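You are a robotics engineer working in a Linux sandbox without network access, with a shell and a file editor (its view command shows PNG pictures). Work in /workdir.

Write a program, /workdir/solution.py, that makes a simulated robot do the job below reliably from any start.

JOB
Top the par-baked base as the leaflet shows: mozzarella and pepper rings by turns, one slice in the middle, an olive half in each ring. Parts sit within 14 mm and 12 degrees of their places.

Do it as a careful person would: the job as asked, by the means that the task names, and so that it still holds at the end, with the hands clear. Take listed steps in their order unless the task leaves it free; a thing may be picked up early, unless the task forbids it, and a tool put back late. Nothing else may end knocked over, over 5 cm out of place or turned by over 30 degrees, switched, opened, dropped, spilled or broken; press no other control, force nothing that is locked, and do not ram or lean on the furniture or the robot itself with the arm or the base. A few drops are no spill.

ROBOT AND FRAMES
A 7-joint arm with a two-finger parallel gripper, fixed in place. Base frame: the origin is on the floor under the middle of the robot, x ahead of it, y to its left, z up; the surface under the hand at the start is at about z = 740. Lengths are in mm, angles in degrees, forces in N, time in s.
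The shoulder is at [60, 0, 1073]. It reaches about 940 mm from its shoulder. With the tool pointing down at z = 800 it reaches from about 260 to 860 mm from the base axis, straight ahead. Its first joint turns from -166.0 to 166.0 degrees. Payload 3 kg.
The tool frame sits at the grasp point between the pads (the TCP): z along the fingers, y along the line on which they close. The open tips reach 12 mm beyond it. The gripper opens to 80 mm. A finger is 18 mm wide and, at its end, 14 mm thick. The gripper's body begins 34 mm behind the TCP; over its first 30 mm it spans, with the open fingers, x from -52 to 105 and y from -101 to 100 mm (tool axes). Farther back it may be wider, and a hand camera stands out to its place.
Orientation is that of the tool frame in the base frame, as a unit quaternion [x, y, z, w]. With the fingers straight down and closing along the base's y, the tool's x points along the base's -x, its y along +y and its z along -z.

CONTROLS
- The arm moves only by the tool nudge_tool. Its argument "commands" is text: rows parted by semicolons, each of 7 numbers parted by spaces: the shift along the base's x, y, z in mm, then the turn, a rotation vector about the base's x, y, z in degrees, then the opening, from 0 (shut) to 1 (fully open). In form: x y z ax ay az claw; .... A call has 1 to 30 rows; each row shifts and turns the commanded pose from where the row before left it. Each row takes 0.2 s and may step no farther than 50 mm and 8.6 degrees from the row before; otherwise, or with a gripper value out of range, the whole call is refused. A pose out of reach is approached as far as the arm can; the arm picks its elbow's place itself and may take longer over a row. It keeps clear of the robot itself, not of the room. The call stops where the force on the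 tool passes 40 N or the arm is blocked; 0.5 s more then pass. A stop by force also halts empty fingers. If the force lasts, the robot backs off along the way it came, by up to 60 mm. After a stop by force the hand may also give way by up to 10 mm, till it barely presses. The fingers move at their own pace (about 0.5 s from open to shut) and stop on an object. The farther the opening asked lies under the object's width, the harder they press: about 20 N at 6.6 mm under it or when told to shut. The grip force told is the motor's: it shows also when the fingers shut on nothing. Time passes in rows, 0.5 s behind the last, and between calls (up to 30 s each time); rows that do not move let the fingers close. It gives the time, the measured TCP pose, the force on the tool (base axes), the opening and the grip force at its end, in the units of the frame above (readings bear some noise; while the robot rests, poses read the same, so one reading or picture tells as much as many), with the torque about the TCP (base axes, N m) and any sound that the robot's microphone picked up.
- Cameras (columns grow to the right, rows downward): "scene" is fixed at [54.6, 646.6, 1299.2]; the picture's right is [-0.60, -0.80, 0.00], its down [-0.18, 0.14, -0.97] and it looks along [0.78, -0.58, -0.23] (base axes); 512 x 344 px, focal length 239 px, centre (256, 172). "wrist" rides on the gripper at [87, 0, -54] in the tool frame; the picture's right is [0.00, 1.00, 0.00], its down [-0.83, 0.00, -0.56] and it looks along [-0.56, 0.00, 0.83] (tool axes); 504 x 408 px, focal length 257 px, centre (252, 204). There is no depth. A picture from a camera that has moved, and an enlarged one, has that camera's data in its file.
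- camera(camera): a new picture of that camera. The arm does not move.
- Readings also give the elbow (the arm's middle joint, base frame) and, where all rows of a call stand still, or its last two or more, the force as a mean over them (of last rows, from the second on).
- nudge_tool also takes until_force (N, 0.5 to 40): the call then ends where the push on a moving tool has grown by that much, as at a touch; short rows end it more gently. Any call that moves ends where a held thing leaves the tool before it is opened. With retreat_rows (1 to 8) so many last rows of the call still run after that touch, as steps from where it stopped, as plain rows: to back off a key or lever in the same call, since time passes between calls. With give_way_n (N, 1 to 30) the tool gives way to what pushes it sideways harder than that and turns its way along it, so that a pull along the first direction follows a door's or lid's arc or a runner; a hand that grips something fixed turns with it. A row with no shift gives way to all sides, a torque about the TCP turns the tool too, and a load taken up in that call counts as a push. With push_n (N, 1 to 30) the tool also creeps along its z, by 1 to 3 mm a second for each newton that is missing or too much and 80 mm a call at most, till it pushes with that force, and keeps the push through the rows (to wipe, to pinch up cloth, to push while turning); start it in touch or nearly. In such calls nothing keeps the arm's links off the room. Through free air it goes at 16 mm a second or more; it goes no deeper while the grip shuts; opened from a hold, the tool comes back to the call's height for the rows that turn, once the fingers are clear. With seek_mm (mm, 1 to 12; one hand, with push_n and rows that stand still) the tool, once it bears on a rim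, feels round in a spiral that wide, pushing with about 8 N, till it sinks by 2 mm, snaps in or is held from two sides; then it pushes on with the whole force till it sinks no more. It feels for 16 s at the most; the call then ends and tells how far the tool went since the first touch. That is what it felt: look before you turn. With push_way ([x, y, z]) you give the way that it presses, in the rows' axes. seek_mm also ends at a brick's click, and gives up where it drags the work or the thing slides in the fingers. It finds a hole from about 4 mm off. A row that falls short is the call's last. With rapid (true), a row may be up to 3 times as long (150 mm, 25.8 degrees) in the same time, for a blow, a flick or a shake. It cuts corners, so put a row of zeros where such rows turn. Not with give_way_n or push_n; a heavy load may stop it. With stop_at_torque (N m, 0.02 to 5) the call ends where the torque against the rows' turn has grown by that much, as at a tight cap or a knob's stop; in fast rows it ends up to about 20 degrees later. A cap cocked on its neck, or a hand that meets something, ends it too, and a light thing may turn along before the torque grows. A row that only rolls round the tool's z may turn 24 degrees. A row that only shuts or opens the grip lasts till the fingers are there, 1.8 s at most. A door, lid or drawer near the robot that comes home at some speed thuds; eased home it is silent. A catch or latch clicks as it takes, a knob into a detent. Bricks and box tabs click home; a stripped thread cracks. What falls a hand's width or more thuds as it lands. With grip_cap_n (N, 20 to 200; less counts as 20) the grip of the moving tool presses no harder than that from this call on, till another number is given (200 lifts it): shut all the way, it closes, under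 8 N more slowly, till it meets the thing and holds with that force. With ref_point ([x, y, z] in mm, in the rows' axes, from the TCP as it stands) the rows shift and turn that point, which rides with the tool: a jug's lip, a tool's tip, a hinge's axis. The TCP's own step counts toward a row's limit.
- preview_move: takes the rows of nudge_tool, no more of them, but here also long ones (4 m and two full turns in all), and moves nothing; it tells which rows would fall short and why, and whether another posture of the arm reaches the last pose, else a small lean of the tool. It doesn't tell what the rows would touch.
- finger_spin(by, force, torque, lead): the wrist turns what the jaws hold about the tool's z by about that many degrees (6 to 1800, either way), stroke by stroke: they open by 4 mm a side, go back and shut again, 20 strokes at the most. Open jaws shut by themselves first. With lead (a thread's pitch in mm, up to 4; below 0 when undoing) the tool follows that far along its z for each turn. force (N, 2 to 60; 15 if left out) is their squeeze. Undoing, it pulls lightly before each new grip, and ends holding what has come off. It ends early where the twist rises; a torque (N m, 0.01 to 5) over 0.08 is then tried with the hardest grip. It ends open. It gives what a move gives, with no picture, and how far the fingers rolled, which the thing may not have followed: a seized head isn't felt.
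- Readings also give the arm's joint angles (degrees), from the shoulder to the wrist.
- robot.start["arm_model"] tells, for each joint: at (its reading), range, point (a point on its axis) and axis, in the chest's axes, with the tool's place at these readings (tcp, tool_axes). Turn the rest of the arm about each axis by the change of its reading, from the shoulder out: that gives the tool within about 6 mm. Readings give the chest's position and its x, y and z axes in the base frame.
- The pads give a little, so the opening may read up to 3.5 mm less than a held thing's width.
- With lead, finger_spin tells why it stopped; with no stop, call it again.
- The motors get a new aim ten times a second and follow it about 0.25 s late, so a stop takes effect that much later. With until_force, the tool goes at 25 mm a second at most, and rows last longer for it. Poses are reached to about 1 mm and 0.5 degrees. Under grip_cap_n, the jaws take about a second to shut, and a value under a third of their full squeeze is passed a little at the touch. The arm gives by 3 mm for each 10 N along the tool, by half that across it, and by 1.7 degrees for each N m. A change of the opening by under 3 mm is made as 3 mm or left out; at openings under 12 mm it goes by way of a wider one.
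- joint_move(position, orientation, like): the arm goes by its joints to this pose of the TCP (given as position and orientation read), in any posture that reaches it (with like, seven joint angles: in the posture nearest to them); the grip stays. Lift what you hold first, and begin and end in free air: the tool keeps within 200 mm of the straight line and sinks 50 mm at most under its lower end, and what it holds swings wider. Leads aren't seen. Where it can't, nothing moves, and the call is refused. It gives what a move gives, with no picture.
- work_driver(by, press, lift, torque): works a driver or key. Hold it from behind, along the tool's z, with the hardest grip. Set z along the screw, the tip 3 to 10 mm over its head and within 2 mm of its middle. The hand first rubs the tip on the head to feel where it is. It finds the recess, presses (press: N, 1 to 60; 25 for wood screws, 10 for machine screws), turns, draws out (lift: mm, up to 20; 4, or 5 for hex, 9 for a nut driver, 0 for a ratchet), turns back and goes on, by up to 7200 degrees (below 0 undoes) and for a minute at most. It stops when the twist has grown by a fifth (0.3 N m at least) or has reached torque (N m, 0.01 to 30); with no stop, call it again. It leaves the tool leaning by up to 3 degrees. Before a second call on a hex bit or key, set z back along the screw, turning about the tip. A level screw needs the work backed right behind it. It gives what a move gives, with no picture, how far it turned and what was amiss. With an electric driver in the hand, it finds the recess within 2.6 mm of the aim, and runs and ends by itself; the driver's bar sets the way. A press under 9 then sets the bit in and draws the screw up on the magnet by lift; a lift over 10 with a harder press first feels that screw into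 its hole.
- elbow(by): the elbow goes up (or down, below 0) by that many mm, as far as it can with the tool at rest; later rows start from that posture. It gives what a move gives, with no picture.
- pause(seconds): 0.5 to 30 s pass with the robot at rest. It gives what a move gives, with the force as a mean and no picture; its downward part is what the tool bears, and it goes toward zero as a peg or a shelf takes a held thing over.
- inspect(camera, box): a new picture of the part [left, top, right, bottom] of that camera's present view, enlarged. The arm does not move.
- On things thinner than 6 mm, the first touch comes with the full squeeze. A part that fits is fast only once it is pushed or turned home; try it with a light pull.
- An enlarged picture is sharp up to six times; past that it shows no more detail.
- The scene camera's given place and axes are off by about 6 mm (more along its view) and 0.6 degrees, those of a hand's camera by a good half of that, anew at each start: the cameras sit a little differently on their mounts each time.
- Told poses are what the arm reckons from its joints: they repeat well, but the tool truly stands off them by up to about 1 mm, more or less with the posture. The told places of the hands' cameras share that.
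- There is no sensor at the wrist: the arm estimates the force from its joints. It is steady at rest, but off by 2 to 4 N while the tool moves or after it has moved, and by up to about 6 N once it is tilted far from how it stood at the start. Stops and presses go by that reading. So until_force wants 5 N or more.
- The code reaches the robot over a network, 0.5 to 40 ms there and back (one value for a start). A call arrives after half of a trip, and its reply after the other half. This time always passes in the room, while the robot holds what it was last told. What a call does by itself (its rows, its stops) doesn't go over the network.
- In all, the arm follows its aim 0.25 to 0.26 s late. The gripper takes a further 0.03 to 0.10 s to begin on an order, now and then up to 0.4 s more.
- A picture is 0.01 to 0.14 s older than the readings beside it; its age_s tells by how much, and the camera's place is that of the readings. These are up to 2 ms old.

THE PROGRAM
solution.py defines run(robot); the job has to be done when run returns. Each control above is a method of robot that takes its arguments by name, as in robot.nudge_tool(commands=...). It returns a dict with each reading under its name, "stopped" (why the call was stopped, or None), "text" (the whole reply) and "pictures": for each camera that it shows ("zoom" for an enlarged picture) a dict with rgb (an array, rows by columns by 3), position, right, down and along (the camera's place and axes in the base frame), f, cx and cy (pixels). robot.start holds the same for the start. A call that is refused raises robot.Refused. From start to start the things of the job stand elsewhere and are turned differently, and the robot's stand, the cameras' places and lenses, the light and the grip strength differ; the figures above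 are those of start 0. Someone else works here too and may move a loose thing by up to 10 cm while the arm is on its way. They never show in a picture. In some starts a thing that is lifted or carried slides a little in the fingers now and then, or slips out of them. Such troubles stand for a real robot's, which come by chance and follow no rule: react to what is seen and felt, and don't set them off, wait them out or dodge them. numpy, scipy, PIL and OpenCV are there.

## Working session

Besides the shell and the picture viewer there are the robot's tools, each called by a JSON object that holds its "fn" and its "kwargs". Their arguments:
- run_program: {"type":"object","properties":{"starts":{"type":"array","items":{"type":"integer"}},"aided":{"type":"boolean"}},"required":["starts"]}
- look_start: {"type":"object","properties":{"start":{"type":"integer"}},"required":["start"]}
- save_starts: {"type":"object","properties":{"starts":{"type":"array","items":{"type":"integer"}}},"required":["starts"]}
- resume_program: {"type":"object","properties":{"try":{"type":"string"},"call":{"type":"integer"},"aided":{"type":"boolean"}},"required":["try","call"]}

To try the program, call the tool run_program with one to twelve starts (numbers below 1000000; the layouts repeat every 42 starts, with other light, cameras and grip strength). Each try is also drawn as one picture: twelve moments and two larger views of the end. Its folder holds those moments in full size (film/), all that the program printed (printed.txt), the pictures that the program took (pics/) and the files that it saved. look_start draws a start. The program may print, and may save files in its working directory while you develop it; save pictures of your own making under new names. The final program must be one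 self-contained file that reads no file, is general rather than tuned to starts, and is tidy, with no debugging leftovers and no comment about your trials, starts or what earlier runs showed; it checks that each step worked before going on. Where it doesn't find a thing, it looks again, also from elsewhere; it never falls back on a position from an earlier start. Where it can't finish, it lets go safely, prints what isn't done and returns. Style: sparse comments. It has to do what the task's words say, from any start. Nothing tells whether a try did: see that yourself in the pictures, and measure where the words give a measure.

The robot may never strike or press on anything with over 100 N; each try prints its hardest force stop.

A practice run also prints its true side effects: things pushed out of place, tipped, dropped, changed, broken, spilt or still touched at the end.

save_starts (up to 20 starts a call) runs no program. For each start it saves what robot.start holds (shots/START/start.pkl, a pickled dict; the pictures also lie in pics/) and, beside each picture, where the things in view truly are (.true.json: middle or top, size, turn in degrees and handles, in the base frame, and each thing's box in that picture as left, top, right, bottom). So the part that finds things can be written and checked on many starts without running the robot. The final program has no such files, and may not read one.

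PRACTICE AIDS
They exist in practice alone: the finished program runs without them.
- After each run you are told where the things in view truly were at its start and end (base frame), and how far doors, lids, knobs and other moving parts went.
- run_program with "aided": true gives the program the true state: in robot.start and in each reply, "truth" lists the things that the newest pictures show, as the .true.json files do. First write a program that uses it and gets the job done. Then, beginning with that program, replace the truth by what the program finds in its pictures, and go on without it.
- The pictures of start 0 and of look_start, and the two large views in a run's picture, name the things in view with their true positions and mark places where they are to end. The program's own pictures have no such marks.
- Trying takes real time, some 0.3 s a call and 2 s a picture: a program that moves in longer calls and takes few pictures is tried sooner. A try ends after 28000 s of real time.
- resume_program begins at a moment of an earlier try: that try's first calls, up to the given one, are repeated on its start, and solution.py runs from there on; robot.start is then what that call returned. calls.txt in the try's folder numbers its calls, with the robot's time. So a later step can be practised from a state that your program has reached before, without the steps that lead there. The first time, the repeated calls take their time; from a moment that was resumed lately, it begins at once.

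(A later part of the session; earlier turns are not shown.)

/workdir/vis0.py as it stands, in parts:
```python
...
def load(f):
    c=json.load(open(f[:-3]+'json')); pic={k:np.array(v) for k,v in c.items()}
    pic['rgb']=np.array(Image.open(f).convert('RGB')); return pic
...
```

```bash
cd /workdir; grep -vE "^go" runs/015_start9/printed.txt | cut -c1-200; sed -n 20,45p runs/015_start9/printed.txt | cut -c1-130
```

```text
===== 0 2.3 14 0 |    0/4 xyz -1.3 0.5 8.5 w15.8 F12 |    0/4 xyz -1.3 0.0 8.1 w15.8 F12 |    0/0 xyz -1.1 0.4 45.6 w23.8 F0
===== 0 2.3 15 0 |    0/2 xyz -0.8 0.5 9.4 w16.2 F7 |    0/2 xyz -0.2 0.5 8.1 w16.2 F7 |    0/0 xyz -0.1 -0.3 45.3 w24.4 F0
===== 4 2.4 14 0 |  -14/5 xyz -1.5 0.2 9.5 w15.8 F15 |  -14/5 xyz -2.1 1.3 8.8 w15.8 F15 |  -13/0 xyz -2.0 0.1 44.8 w23.8 F0
===== -4 2.6 14 0 |    4/3 xyz -1.4 0.0 8.2 w15.8 F12 |    5/3 xyz -1.0 0.5 7.7 w15.8 F12 |    4/0 xyz -1.7 0.2 46.0 w23.8 F0
===== 8 2.5 14 0 |   -8/0 xyz -1.4 0.6 9.1 w15.8 F12 |   -8/0 xyz -2.1 0.0 9.7 w15.8 F12 |   -8/0 xyz -1.8 0.1 44.8 w23.8 F0
===== -8 2.3 14 0 |   10/2 xyz -1.2 0.5 6.7 w15.8 F11 |   10/2 xyz -0.7 0.6 7.3 w15.8 F12 |   10/0 xyz -0.7 0.4 45.4 w23.8 F0
===== 12 2.6 14 0 |  -12/1 xyz -1.6 0.3 9.7 w15.8 F12 |  -12/1 xyz -2.1 0.2 9.2 w15.8 F12 |  -12/0 xyz -2.3 -0.8 45.5 w23.8 F0
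===== -15 2.8 14 0 |   12/7 xyz -1.1 0.6 7.4 w15.8 F14 |   12/7 xyz -0.2 0.5 8.1 w15.8 F14 |   12/0 xyz -0.6 0.3 45.7 w23.8 F0
===== 0 3.0 13 0 |    0/2 xyz -2.7 -0.0 8.7 w15.5 F16 |    0/2 xyz -2.8 0.3 8.6 w15.5 F17 |    0/0 xyz -2.6 -0.2 46.0 w23.4 F0
===== 0 2.6 14 3 |    1/4 xyz 1.8 0.3 6.4 w15.8 F13 |    1/4 xyz 1.0 0.4 6.2 w15.8 F13 |    1/0 xyz 1.3 -0.3 45.8 w23.8 F0
===== 0 2.8 14 -5 |    0/1 xyz -3.9 1.1 7.4 w15.8 F12 |    0/1 xyz -4.1 -0.1 8.1 w15.8 F12 |    0/0 xyz -3.2 0.5 45.6 w23.8 F0
===== 0 4.1 14 0 |    0/0 xyz -2.0 0.2 11.1 w15.8 F8 |   -1/0 xyz -2.0 -0.0 11.4 w15.8 F8 |   -1/0 xyz -1.8 0.3 45.9 w23.8 F0
===== 0 5.1 14 0 |    0/4 xyz -0.1 -0.3 11.2 w15.5 F8 |    0/3 xyz 0.3 0.1 11.3 w15.5 F8 |    0/0 xyz 0.1 -0.1 46.3 w23.4 F0
===== 0 6.1 14 0 |    1/0 xyz -2.1 -0.2 13.5 w14.9 F6 | none | none
lost None
===== 20 2.0 14 0 |  -20/0 xyz -0.8 0.5 8.8 w16.2 F18 |  -20/0 xyz -0.4 -0.4 8.8 w16.2 F18 |  -20/0 xyz 0.3 -0.4 45.1 w24.1 F0
===== 30 1.9 14 0 |  -29/2 xyz -1.1 -0.1 8.8 w16.5 F18 |  -29/2 xyz -2.2 0.2 8.3 w16.5 F17 |  -29/0 xyz -2.0 0.2 44.5 w24.4 F0
===== 45 1.9 15 0 |  -39/4 xyz -1.3 0.4 8.2 w17.2 F17 |  -38/4 xyz -1.6 0.3 8.2 w17.2 F17 |  -38/0 xyz -1.2 0.1 45.0 w24.1 F0
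===== 60 1.8 16 0 |  -60/0 xyz -0.8 -0.2 9.0 w18.5 F18 |  -60/0 xyz -1.0 0.2 8.9 w18.5 F18 |  -60/0 xyz -1.0 0.2 44.9 w24.4 F0
===== 75 1.6 18 0 |  -73/1 xyz -0.8 -0.4 7.6 w19.1 F12 |  -73/1 xyz -1.2 0.1 7.3 w19.1 F12 |  -73/0 xyz -0.9 -0.0 45.4 w24.4 F0
===== 90 2.1 19 0 |  -80/6 xyz -2.9 0.6 7.4 w20.1 F9 |  -79/6 xyz -3.2 -0.1 7.6 w20.1 F9 |  -80/0 xyz -2.8 0.2 45.0 w24.1 F0
===== 90 4.0 18 0 |  -88/4 xyz -1.0 0.4 10.1 w19.8 F16 |  -88/4 xyz -1.4 0.2 10.2 w19.8 F17 |  -88/0 xyz -2.1 -0.9 44.6 w23.8 F0
===== 0 2.2 14 0 |    0/6 xyz -1.8 -0.0 7.9 w15.8 F14 |    0/6 xyz -2.0 0.2 7.8 w15.8 F14 |    0/0 xyz -1.4 0.5 45.1 w23.8 F0
===== 0 1.9 14 0 |    1/1 xyz -2.3 0.2 6.2 w15.8 F12 |    1/1 xyz -1.7 0.4 6.8 w15.8 F12 |    1/0 xyz -1.8 1.0 45.1 w23.8 F0
===== 0 1.7 14 0 |    0/5 xyz -2.5 0.2 7.5 w15.8 F14 |    0/6 xyz -2.7 -0.6 7.5 w15.8 F14 |    1/0 xyz -3.2 0.9 45.3 w23.8 F0
===== 3 2.0 14 0 |   -8/0 xyz -1.3 0.4 7.4 w15.8 F12 |   -8/1 xyz -0.8 -0.2 7.4 w15.8 F12 |   -8/0 xyz -1.1 0.7 45.3 w23.8 F0
===== -3 2.3 14 0 |    4/1 xyz -2.5 0.1 8.4 w15.8 F12 |    4/0 xyz -3.0 0.4 9.1 w15.8 F12 |    4/0 xyz -2.8 0.6 44.6 w23.8 F0
===== 6 2.2 15 0 |   -7/2 xyz -1.6 -0.4 8.2 w16.2 F6 |   -7/2 xyz -0.4 0.1 8.5 w16.2 F6 |   -7/0 xyz -0.5 -0.0 44.7 w24.4 F0
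===== -6 1.7 15 0 |    7/6 xyz -2.4 -0.3 7.5 w15.8 F10 |    7/6 xyz -2.4 0.5 7.7 w15.8 F9 |    7/0 xyz -2.6 0.3 44.7 w23.8 F0
===== 0 2.3 14 0 |    0/4 xyz -1.3 0.5 8.5 w15.8 F12 |    0/4 xyz -1.3 0.0 8.1 w15.8 F12 |    0/0 xyz -1.1 0.4 45.6 w23.8 F0
go [ 460. -200.  800.] -> [-0.5  0.  -0.1] [ 0.1  0.  -0.3] t 23.3 F [0.1, -0.1, 0.4] open 33.7 0.0 None []
go [ 460. -199.  775.] -> [-0.6 -0.2  0.7] [ 0.1  0.  -0.2] t 24.2 F [-0.3, -0.4, 0.5] open 33.7 0.0 None []
go [ 460.  -199.   754.3] -> [-0.7 -0.1  0.3] [ 0.1  0.  -0.2] t 25.5 F [-0.3, -0.6, 0.1] open 33.7 0.0 None []
go [ 460.  -199.   754.3] -> [-0.7 -0.1  0.3] [ 0.1  0.  -0.2] t 26.6 F [-0.3, -0.6, 0.2] open 16.2 6.9 None []
go [ 460. -199.  785.] -> [-1.2  0.1  0.4] [ 0.1  0.  -0.3] t 27.8 F [0.0, 0.5, 0.8] open 16.2 6.6 None []
go [ 350 -200  785] -> [-1.5  0.2  0.4] [0.1 0.1 0.1] t 30.0 F [0.7, 0.0, 0.0] open 16.2 6.8 None []
go [ 400 -200  785] -> [-1.3 -0.4  0.1] [0.1 0.2 0.1] t 30.9 F [-0.5, 0.2, 0.5] open 16.2 6.9 None []
go [ 400.  -200.   763.3] -> [-1.3  0.1  0.4] [ 0.2 -0.   0.1] t 32.1 F [-0.3, -0.3, 0.1] open 16.2 6.9 None []
go [ 400.  -200.   763.3] -> [-1.3  0.1  0.4] [ 0.2 -0.   0.1] t 33.0 F [-0.4, -0.4, 0.0] open 24.4 0.0 None []
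go [ 400 -200  790] -> [-1.   0.3  0.3] [ 0.2 -0.   0.1] t 33.7 F [0.5, -0.3, 0.1] open 24.4 0.0 None []
===== 0 2.3 15 0 |    0/2 xyz -0.8 0.5 9.4 w16.2 F7 |    0/2 xyz -0.2 0.5 8.1 w16.2 F7 |    0/0 xyz -0.1 -0.3 45.3 w24.4 F0
go [ 400. -200.  800.] -> [-1.  -0.3  0.3] [ 0.2 -0.   0.1] t 34.9 F [1.5, -0.1, 0.6] open 34.3 0.1 None []
go [ 399. -200.  775.] -> [-1.2 -0.6  0.5] [ 0.1 -0.  -0.2] t 35.6 F [0.3, 0.5, 1.1] open 34.3 0.0 None []
go [ 399.  -200.   754.3] -> [-1.2 -0.2  0.4] [ 0.1 -0.  -0.3] t 36.9 F [0.4, -0.9, 0.7] open 34.3 0.1 None []
go [ 399.  -200.   754.3] -> [-1.2 -0.2  0.4] [ 0.1 -0.  -0.3] t 38.2 F [0.4, -1.1, 0.8] open 15.5 13.9 None []
go [ 399. -200.  785.] -> [-1.5  0.   0.5] [ 0.1 -0.  -0.3] t 39.4 F [1.2, -0.3, -0.3] open 15.8 15.1 None []
go [ 410 -200  785] -> [-0.8 -0.6  0.7] [ 0.1  0.  -0.4] t 41.5 F [0.4, 0.2, -0.2] open 15.8 14.9 None []
go [ 460 -200  785] -> [-1.3 -0.4  0.8] [ 0.1  0.  -0.4] t 42.4 F [0.5, -0.3, 0.6] open 15.8 14.7 None []
go [ 460.  -200.   763.3] -> [-0.9  0.   0.3] [ 0.1  0.  -0.3] t 43.6 F [0.0, 0.0, 0.3] open 15.8 15.1 None []
go [ 460.  -200.   763.3] -> [-0.9  0.1  0.3] [0.1 0.  0. ] t 44.5 F [0.1, 0.2, 0.3] open 23.8 0.0 None []
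go [ 460 -200  790] -> [-1.2  0.4 -0.2] [0.1 0.  0.1] t 45.2 F [0.7, 0.3, 0.5] open 23.8 0.1 None []
===== 4 2.4 14 0 |  -14/5 xyz -1.5 0.2 9.5 w15.8 F15 |  -14/5 xyz -2.1 1.3 8.8 w15.8 F15 |  -13/0 xyz -2.0 0.1 44.8 w23.8 F0
go [ 460. -200.  800.] -> [-1.3  0.  -0.1] [0.1 0.  0. ] t 46.4 F [1.4, -0.3, 0.7] open 33.7 0.2 None []
go [ 460. -198.  775.] -> [-1.3 -0.1  0.4] [ 0.2  0.1 -0.3] t 47.5 F [-0.1, -0.2, 0.6] open 33.7 0.0 None []
go [ 460.  -198.   754.3] -> [-1.2  0.   0.6] [ 0.2  0.1 -0.2] t 48.8 F [-0.8, 0.2, 1.1] open 33.7 0.0 None []
```

```bash
cd /workdir; ls; cat lib0.py; cat vis0.py; cat truth.py; cat mont.py; cat solution.py; ls runs shots | head -100
```

```text
lib0.py
meas.py
mont.py
pics
runs
shots
solution.py
start0
truth.py
vis0.py
import numpy as np, pickle
from scipy.spatial.transform import Rotation as R
def down(yaw=0,pitch=0):
    return R.from_euler('z',yaw,degrees=True)*R.from_euler('y',-pitch,degrees=True)*R.from_quat([0,1,0,0])
class Arm:
    def __init__(s,robot):
        s.r=robot; s.last=robot.start; s.claw=1.0
        s.p=np.array(s.last['position'],float); s.q=R.from_quat(s.last['orientation'])
    def go(s,p,q=None,claw=None,step=45,hold=0,**kw):
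        if claw is not None: s.claw=claw
        q=s.q if q is None else q
        d=np.array(p,float)-s.p; w=(q*s.q.inv()).as_rotvec(degrees=True)
        n=int(max(1,np.ceil(np.linalg.norm(d)/step),np.ceil(np.linalg.norm(w)/8)))
        rows=[' '.join('%.3f'%v for v in [*(d/n),*(w/n),s.claw])]*n+['0 0 0 0 0 0 %.3f'%s.claw]*hold
        while rows:
            s.last=s.r.nudge_tool(commands=';'.join(rows[:30]),**kw); rows=rows[30:]
        s.m=np.array(s.last['position'],float)
        s.p=np.array(p,float); s.q=q
        if s.last['stopped']: s.p=s.m; s.q=R.from_quat(s.last['orientation'])
        print('go',np.round(p,1),'->',np.round(s.m-p,1),np.round((R.from_quat(s.last['orientation'])*q.inv()).as_rotvec(degrees=True),1),'t',s.last['time'],'F',s.last['contact_force'],'open',s.last['opening'],s.last['grip_force'],s.last['stopped'],list(s.last['pictures']))
        return s.last
def proj(pic,P):
    d=np.asarray(P,float)-pic['position']; z=d@pic['along']
    return np.stack([pic['cx']+pic['f']*(d@pic['right'])/z,pic['cy']+pic['f']*(d@pic['down'])/z],-1)
def zoom(robot,pic,P,half):
    u,v=proj(pic,P)
    return robot.inspect(camera='wrist',box=[int(u-half*1.235),int(v-half),int(u+half*1.235),int(v+half)])
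import cv2,json,numpy as np,glob
from PIL import Image
def load(f):
    c=json.load(open(f[:-3]+'json')); pic={k:np.array(v) for k,v in c.items()}
    pic['rgb']=np.array(Image.open(f).convert('RGB')); return pic
def ortho(pic,c,z,half,s):
    g=(np.arange(int(2*half*s))+.5)/s-half
    P=np.stack(np.broadcast_arrays(c[0]+g[None,:],c[1]+g[:,None],z),-1)
    d=P-pic['position']; w=d@pic['along']
    u=pic['cx']+pic['f']*(d@pic['right'])/w-.5; v=pic['cy']+pic['f']*(d@pic['down'])/w-.5
    return cv2.remap(pic['rgb'],u.astype('f4'),v.astype('f4'),cv2.INTER_LINEAR)
def centre(pic,z):
    d=pic['along']+(252-pic['cx'])/pic['f']*pic['right']+(204-pic['cy'])/pic['f']*pic['down']
    return pic['position']+d*(z-pic['position'][2])/d[2]
import json,pickle,glob,numpy as np
def things(s):
    out=[]
    for c in('wrist','scene'):
        for t in json.load(open(f'shots/{s}/pics/000_{c}.true.json'))['things']:
            if not any(o['name']==t['name'] and o['centre']==t['centre'] for o in out): out.append(t)
    return out
def start(s): return pickle.load(open(f'shots/{s}/start.pkl','rb'))
def starts(): return sorted(int(p.split('/')[1]) for p in glob.glob('shots/*/start.pkl'))
import sys,numpy as np
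from PIL import Image, ImageDraw
def mont(files,out,cols,scale=1,labels=None):
    ims=[Image.open(f).convert('RGB') if isinstance(f,str) else Image.fromarray(f) for f in files]
    w=max(i.width for i in ims);h=max(i.height for i in ims)
    w=int(w*scale);h=int(h*scale)
    rows=(len(ims)+cols-1)//cols
    M=Image.new('RGB',(w*cols,h*rows))
    for k,i in enumerate(ims):
        i=i.resize((int(i.width*scale),int(i.height*scale)),Image.LANCZOS)
        ImageDraw.Draw(i).text((3,3),str(labels[k]) if labels else (files[k][-30:] if isinstance(files[k],str) else str(k)),fill=(0,255,255))
        M.paste(i,((k%cols)*w,(k//cols)*h))
    M.save(out)
if __name__=='__main__':
    mont(sys.argv[4:],sys.argv[1],int(sys.argv[2]),float(sys.argv[3]))
import numpy as np, pickle
from scipy.spatial.transform import Rotation as R
def down(yaw=0,pitch=0):
    return R.from_euler('z',yaw,degrees=True)*R.from_euler('y',-pitch,degrees=True)*R.from_quat([0,1,0,0])
class Arm:
    def __init__(s,robot):
        s.r=robot; s.last=robot.start; s.claw=1.0
        s.p=np.array(s.last['position'],float); s.q=R.from_quat(s.last['orientation'])
    def go(s,p,q=None,claw=None,step=45,hold=0,**kw):
        if claw is not None: s.claw=claw
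        q=s.q if q is None else q
        d=np.array(p,float)-s.p; w=(q*s.q.inv()).as_rotvec(degrees=True)
        n=int(max(1,np.ceil(np.linalg.norm(d)/step),np.ceil(np.linalg.norm(w)/8)))
        rows=[' '.join('%.3f'%v for v in [*(d/n),*(w/n),s.claw])]*n+['0 0 0 0 0 0 %.3f'%s.claw]*hold
        while rows:
            s.last=s.r.nudge_tool(commands=';'.join(rows[:30]),**kw); rows=rows[30:]
        s.m=np.array(s.last['position'],float)
        s.p=np.array(p,float); s.q=q
        if s.last['stopped']: s.p=s.m; s.q=R.from_quat(s.last['orientation'])
        print('go',np.round(p,1),'->',np.round(s.m-p,1),np.round((R.from_quat(s.last['orientation'])*q.inv()).as_rotvec(degrees=True),1),'t',s.last['time'],'F',s.last['contact_force'],'open',s.last['opening'],s.last['grip_force'],s.last['stopped'],list(s.last['pictures']))
        return s.last
def proj(pic,P):
    d=np.asarray(P,float)-pic['position']; z=d@pic['along']
    return np.stack([pic['cx']+pic['f']*(d@pic['right'])/z,pic['cy']+pic['f']*(d@pic['down'])/z],-1)
def zoom(robot,pic,P,half):
    u,v=proj(pic,P)
    return robot.inspect(camera='wrist',box=[int(u-half*1.235),int(v-half),int(u+half*1.235),int(v+half)])
def run(robot):
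    a=Arm(robot)
    def get(p,name='olive',r=30):
        T=[t for t in robot.camera(camera='wrist')['truth'] if name in t['name'] and np.hypot(t['centre'][0]-p[0],t['centre'][1]-p[1])<r]
        return min(T,key=lambda t:np.hypot(t['centre'][0]-p[0],t['centre'][1]-p[1])) if T else None
    def yaw(): 
        x=a.q.apply([-1,0,0]); return np.degrees(np.arctan2(x[1],x[0]))
    def rel(t):
        if not t: return 'none'
        d=a.q.inv().apply(np.array(t['centre'])-a.m)
        return '%4d/%d xyz %.1f %.1f %.1f w%.1f F%.0f'%((t['yaw']-yaw()+90)%180-90,t['tilt'],*d,a.last['opening'],a.last['grip_force'])
    a.go([500,-260,900],down(0))
    O=[t for t in robot.camera(camera='wrist')['truth'] if 'olive' in t['name']]
    O.sort(key=lambda t:t['centre'][0])
    sets=[[(0,2,14,0),(0,2,15,0),(4,2,14,0),(-4,2,14,0),(8,2,14,0),(-8,2,14,0),(12,2,14,0),(-15,2,14,0),(0,2,13,0)],
          [(0,2,14,3),(0,2,14,-5),(0,3,14,0),(0,4,14,0),(0,5,14,0),(0,6,13,0),(0,7,12,0)],
          [(20,2,14,0),(30,2,14,0),(45,2,15,0),(60,2,16,0),(75,2,18,0),(90,2,19,0),(90,3.5,18,0)],
          [(0,2,14,0),(0,2,14,0),(0,2,14,0),(3,2,14,0),(-3,2,14,0),(6,2,15,0),(-6,2,15,0)]]
    for k,(t,S) in enumerate(zip(O,sets)):
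        p=t['centre'][:2]; z=t['foot_top_z'][0]; y=(t['yaw']+90)%180-90
        a.go([*a.p[:2],800])
        a.go([*p,800],down(y),30/80); a.go([*p,z+14],step=15,hold=1); a.go(a.p,claw=14/80); a.go([*p,790]); p=[400,-200+100*k]; a.go([*p,790]); a.go([*p,755],step=15); a.go(a.p,claw=32/80)
        for off,h,w,dx in S:
            a.go([*a.p[:2],800],claw=34/80)
            t=get(p)
            if not t or t['tilt']>10: print('lost',t); break
            p=np.array(t['centre'][:2])
            y=(t['yaw']+off+90)%180-90
            p=p+dx*np.array([np.cos(np.radians(y)),np.sin(np.radians(y))])
            a.go([*p,775],down(y)); a.go([*p,752.3+h],step=10,hold=1); h2=a.m[2]-752.3
            a.go(a.p,claw=w/80,hold=1)
            a.go([*p,785],step=15); s1=rel(get(p))
            q=[460 if p[0]<430 else 400,-200+100*k]
            if s1=='none' or a.last['grip_force']<1: print('=====',off,round(h2,1),w,dx,'missed',s1); continue
            a.go([q[0]-50,q[1],785],down(y+(60 if y<0 else -60)),step=30); a.go([*q,785]); s2=rel(get(q))
            pic=robot.camera(camera='wrist')['pictures']['wrist']; zoom(robot,pic,a.p-[0,0,9],60)
            a.go([*q,752.3+h+9],step=15,hold=1); a.go(a.p,claw=24/80); a.go([*q,790]); s3=rel(get(q)); 
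            print('=====',off,round(h2,1),w,dx,'|',s1,'|',s2,'|',s3)
            p=q
runs:
004_start5
005_start5
006_start0
007_start3
008_start3
009_start3
009_start8
009_start9
010_start3
010_start8
010_start9
011_start14
011_start8
011_start9
012_start14
012_start8
013_start9
014_start9
015_start9

shots:
0
1
10
1000
1001
1002
1003
11
12
126
127
13
14
15
16
17
18
19
2
20
21
22
23
24
25
26
27
28
29
3
30
31
32
33
34
35
36
37
38
39
4
40
41
42
43
44
45
46
47
5
6
7
8
84
85
86
87
9
```

View /workdir/start0/pics/000_scene.png

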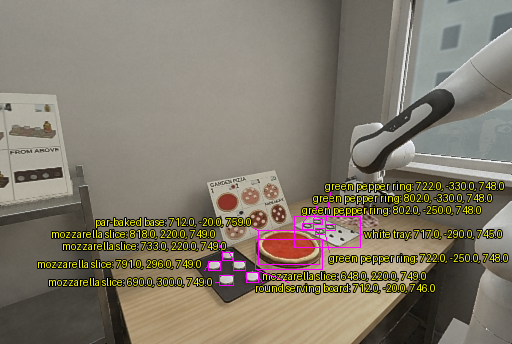

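View /workdir/start0/pics/000_wrist.png

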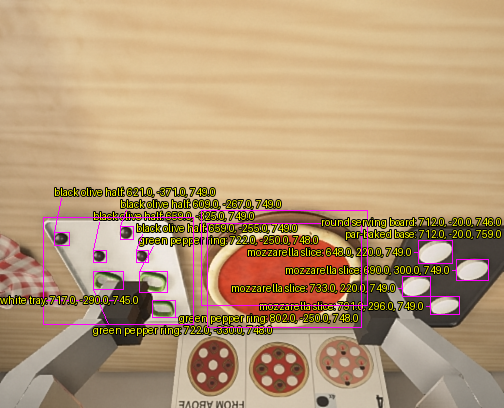

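```bash
cd /workdir; python3 -c "
import json
d=json.load(open('shots/3/pics/000_wrist.true.json'))
print(d.keys())
for t in d['things']: print(t)
"; cat shots/3/pics/000_wrist.json; ls runs/008_start3 runs/008_start3/pics | head -80; cat meas.py | head -50
```

```text
dict_keys(['time_s', 'things'])
{'name': 'mozzarella slice', 'centre': [590.0, 207.0, 749.0], 'size': [46.0, 46.0, 10.0], 'yaw': -32.0, 'tilt': 0, 'foot_top_z': [744.0, 754.0], 'box': [453, 181, 488, 208]}
{'name': 'mozzarella slice', 'centre': [613.0, 295.0, 749.0], 'size': [46.0, 46.0, 10.0], 'yaw': 66.0, 'tilt': 0, 'foot_top_z': [744.0, 754.0], 'box': [499, 202, 504, 217]}
{'name': 'mozzarella slice', 'centre': [673.0, 226.0, 749.0], 'size': [46.0, 46.0, 10.0], 'yaw': 22.0, 'tilt': 0, 'foot_top_z': [744.0, 754.0], 'box': [444, 223, 474, 245]}
{'name': 'mozzarella slice', 'centre': [697.0, 314.0, 749.0], 'size': [46.0, 46.0, 10.0], 'yaw': -176.0, 'tilt': 0, 'foot_top_z': [744.0, 754.0], 'box': [485, 234, 504, 255]}
{'name': 'mozzarella slice', 'centre': [756.0, 245.0, 749.0], 'size': [46.0, 46.0, 10.0], 'yaw': -149.0, 'tilt': 0, 'foot_top_z': [744.0, 754.0], 'box': [436, 257, 462, 276]}
{'name': 'green pepper ring', 'centre': [765.0, -266.0, 748.0], 'size': [52.0, 52.0, 9.0], 'yaw': 41.0, 'tilt': 0, 'foot_top_z': [744.0, 753.0], 'box': [177, 259, 201, 278]}
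{'name': 'green pepper ring', 'centre': [760.0, -346.0, 748.0], 'size': [52.0, 52.0, 9.0], 'yaw': 88.0, 'tilt': 0, 'foot_top_z': [744.0, 753.0], 'box': [135, 256, 163, 277]}
{'name': 'green pepper ring', 'centre': [685.0, -261.0, 748.0], 'size': [52.0, 52.0, 9.0], 'yaw': 22.0, 'tilt': 0, 'foot_top_z': [744.0, 753.0], 'box': [173, 227, 201, 250]}
{'name': 'green pepper ring', 'centre': [680.0, -341.0, 748.0], 'size': [52.0, 52.0, 9.0], 'yaw': 13.0, 'tilt': 0, 'foot_top_z': [744.0, 753.0], 'box': [127, 224, 157, 248]}
{'name': 'black olive half', 'centre': [622.0, -262.0, 749.0], 'size': [23.0, 18.0, 10.0], 'yaw': 174.0, 'tilt': 0, 'foot_top_z': [744.0, 754.0], 'box': [176, 203, 187, 216]}
{'name': 'black olive half', 'centre': [618.0, -332.0, 749.0], 'size': [23.0, 18.0, 10.0], 'yaw': 164.0, 'tilt': 0, 'foot_top_z': [744.0, 754.0], 'box': [133, 200, 145, 213]}
{'name': 'black olive half', 'centre': [569.0, -251.0, 749.0], 'size': [23.0, 18.0, 10.0], 'yaw': -7.0, 'tilt': 0, 'foot_top_z': [744.0, 754.0], 'box': [177, 174, 189, 189]}
{'name': 'black olive half', 'centre': [565.0, -315.0, 749.0], 'size': [23.0, 18.0, 10.0], 'yaw': -164.0, 'tilt': 0, 'foot_top_z': [744.0, 754.0], 'box': [135, 172, 148, 186]}
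{'name': 'par-baked base', 'centre': [662.0, -20.0, 759.0], 'size': [260.0, 260.0, 15.0], 'yaw': -90.0, 'tilt': 0, 'foot_top_z': [752.0, 767.0], 'box': [247, 164, 403, 284]}
{'name': 'round serving board', 'centre': [662.0, -20.0, 746.0], 'size': [284.0, 284.0, 12.0], 'yaw': -90.0, 'tilt': 0, 'foot_top_z': [740.0, 752.0], 'box': [241, 152, 407, 276]}
{'name': 'white tray', 'centre': [678.0, -301.0, 745.0], 'size': [190.0, 270.0, 11.0], 'yaw': -94.0, 'tilt': 0, 'foot_top_z': [740.0, 751.0], 'box': [91, 162, 218, 287]}
{"position": [374.6, -149.8, 1099.0], "right": [0.0008, 1.0, -0.002], "down": [0.8269, 0.0005, 0.5624], "along": [0.5624, -0.0021, -0.8269], "f": 256.6, "cx": 252.0, "cy": 204.0, "age_s": 0.017}runs/008_start3:
calls.txt
film
film.png
pics
printed.txt
solution.py

runs/008_start3/pics:
000_scene.json
000_scene.png
000_wrist.json
000_wrist.png
008_wrist.json
008_wrist.png
011_wrist.json
011_wrist.png
013_wrist.json
013_wrist.png
015_wrist.json
015_wrist.png
017_wrist.json
017_wrist.png
027_wrist.json
027_wrist.png
029_wrist.json
029_wrist.png
031_wrist.json
031_wrist.png
034_wrist.json
034_wrist.png
036_wrist.json
036_wrist.png
047_wrist.json
047_wrist.png
049_wrist.json
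049_wrist.png
051_wrist.json
051_wrist.png
054_wrist.json
054_wrist.png
056_wrist.json
056_wrist.png
066_wrist.json
066_wrist.png
068_wrist.json
068_wrist.png
070_wrist.json
070_wrist.png
073_wrist.json
073_wrist.png
075_wrist.json
075_wrist.png
084_wrist.json
084_wrist.png
087_wrist.json
087_wrist.png
089_wrist.json
089_wrist.png
091_wrist.json
091_wrist.png
093_wrist.json
093_wrist.png
099_wrist.json
099_wrist.png
102_wrist.json
102_wrist.png
104_wrist.json
104_wrist.png
106_wrist.json
106_wrist.png
108_wrist.json
108_wrist.png
import cv2,json,numpy as np
from PIL import Image
im=np.array(Image.open('runs/006_start0/pics/011_zoom.png').convert('RGB')) if 0 else None
import glob
f=sorted(glob.glob('runs/006_start0/pics/*zoom.png'))[6]; print(f)
im=np.array(Image.open(f).convert('RGB')); c=json.load(open(f[:-3]+'json'))
pic={k:np.array(v) for k,v in c.items()}
best=None
for tilt in np.arange(30,42,1.0):
    t=np.radians(tilt); up=np.array([np.sin(t),0,np.cos(t)]); rt=np.array([0,-1,0.]); o=np.array([886,-150,740.])
    s=5; g=np.arange(-80*s,80*s)/s
    P=o+g[None,:,None]*rt+(80-g)[:,None,None]*up
    d=P-pic['position']; z=d@pic['along']
    u=pic['cx']+pic['f']*(d@pic['right'])/z-.5; v=pic['cy']+pic['f']*(d@pic['down'])/z-.5
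    o_=cv2.remap(im,u.astype('f4'),v.astype('f4'),cv2.INTER_CUBIC)
    hsv=cv2.cvtColor(o_,cv2.COLOR_RGB2HSV)
    m=((hsv[...,1]<80)&(hsv[...,2]>120)).astype('u1')
    n,l,st,ce=cv2.connectedComponentsWithStats(m)
    B=[(ce[i].round(1).tolist(),st[i,2],st[i,3],round(2*np.sqrt(st[i,4]/np.pi),1)) for i in range(1,n) if 4000<st[i,4]<12000 and abs(st[i,2]-st[i,3])<15]
    print(tilt,B)
    if tilt==35: Image.fromarray(o_).save('/tmp/r.png')
```

```bash
cd /workdir; python3 mont.py /tmp/m.png 6 0.6 $(for s in 0 1 2 3 4 5 6 7 8 9 10 11 12 13 14 15 16 17 18 19 20 21 22 23; do echo shots/$s/pics/000_wrist.png; done)
```

```text
(no output)
```

View /tmp/m.png

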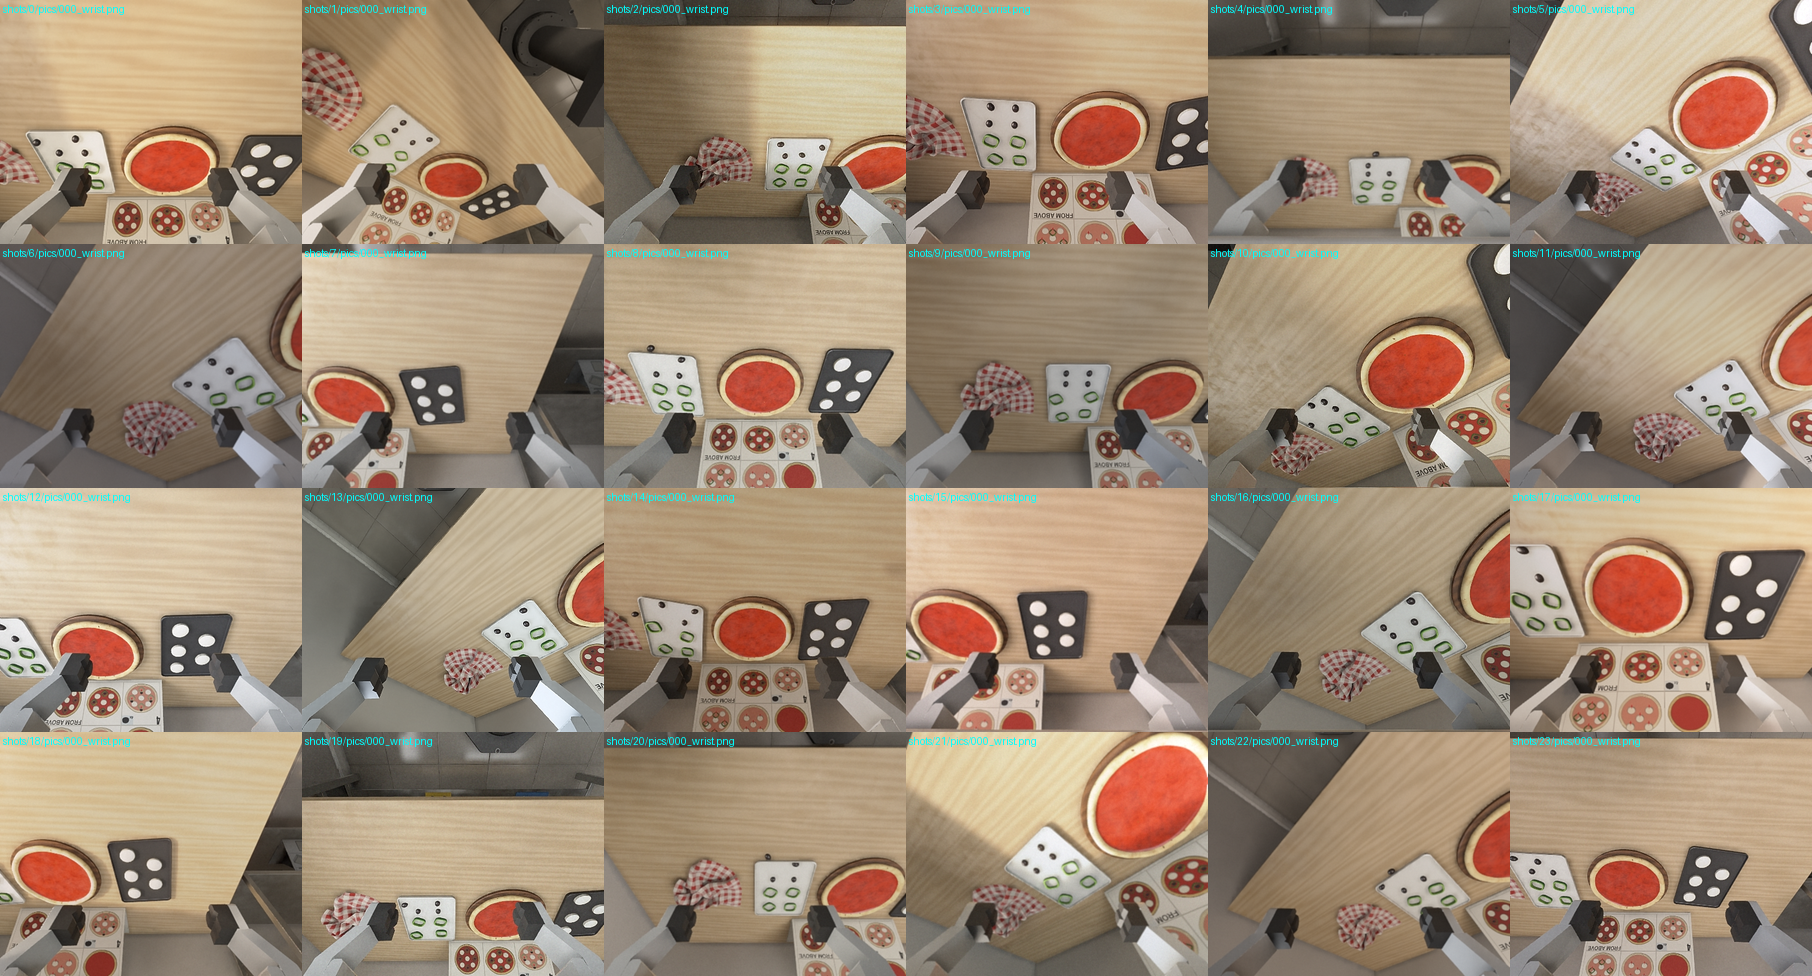

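```bash
cd /workdir; ls runs/006_start0/pics/*.png; python3 mont.py /tmp/m.png 4 0.9 $(ls runs/006_start0/pics/*.png | grep -v scene | head -12); python3 mont.py /tmp/m2.png 5 0.75 $(ls runs/008_start3/pics/*wrist.png | head -20)
```

```text
runs/006_start0/pics/000_scene.png
runs/006_start0/pics/000_wrist.png
runs/006_start0/pics/002_wrist.png
runs/006_start0/pics/003_zoom.png
runs/006_start0/pics/004_zoom.png
runs/006_start0/pics/005_zoom.png
runs/006_start0/pics/006_zoom.png
runs/006_start0/pics/007_zoom.png
runs/006_start0/pics/008_zoom.png
runs/006_start0/pics/010_wrist.png
runs/006_start0/pics/011_zoom.png
runs/006_start0/pics/014_wrist.png
runs/006_start0/pics/016_wrist.png
runs/006_start0/pics/017_zoom.png
runs/006_start0/pics/018_zoom.png
runs/006_start0/pics/021_wrist.png
runs/006_start0/pics/022_zoom.png
```

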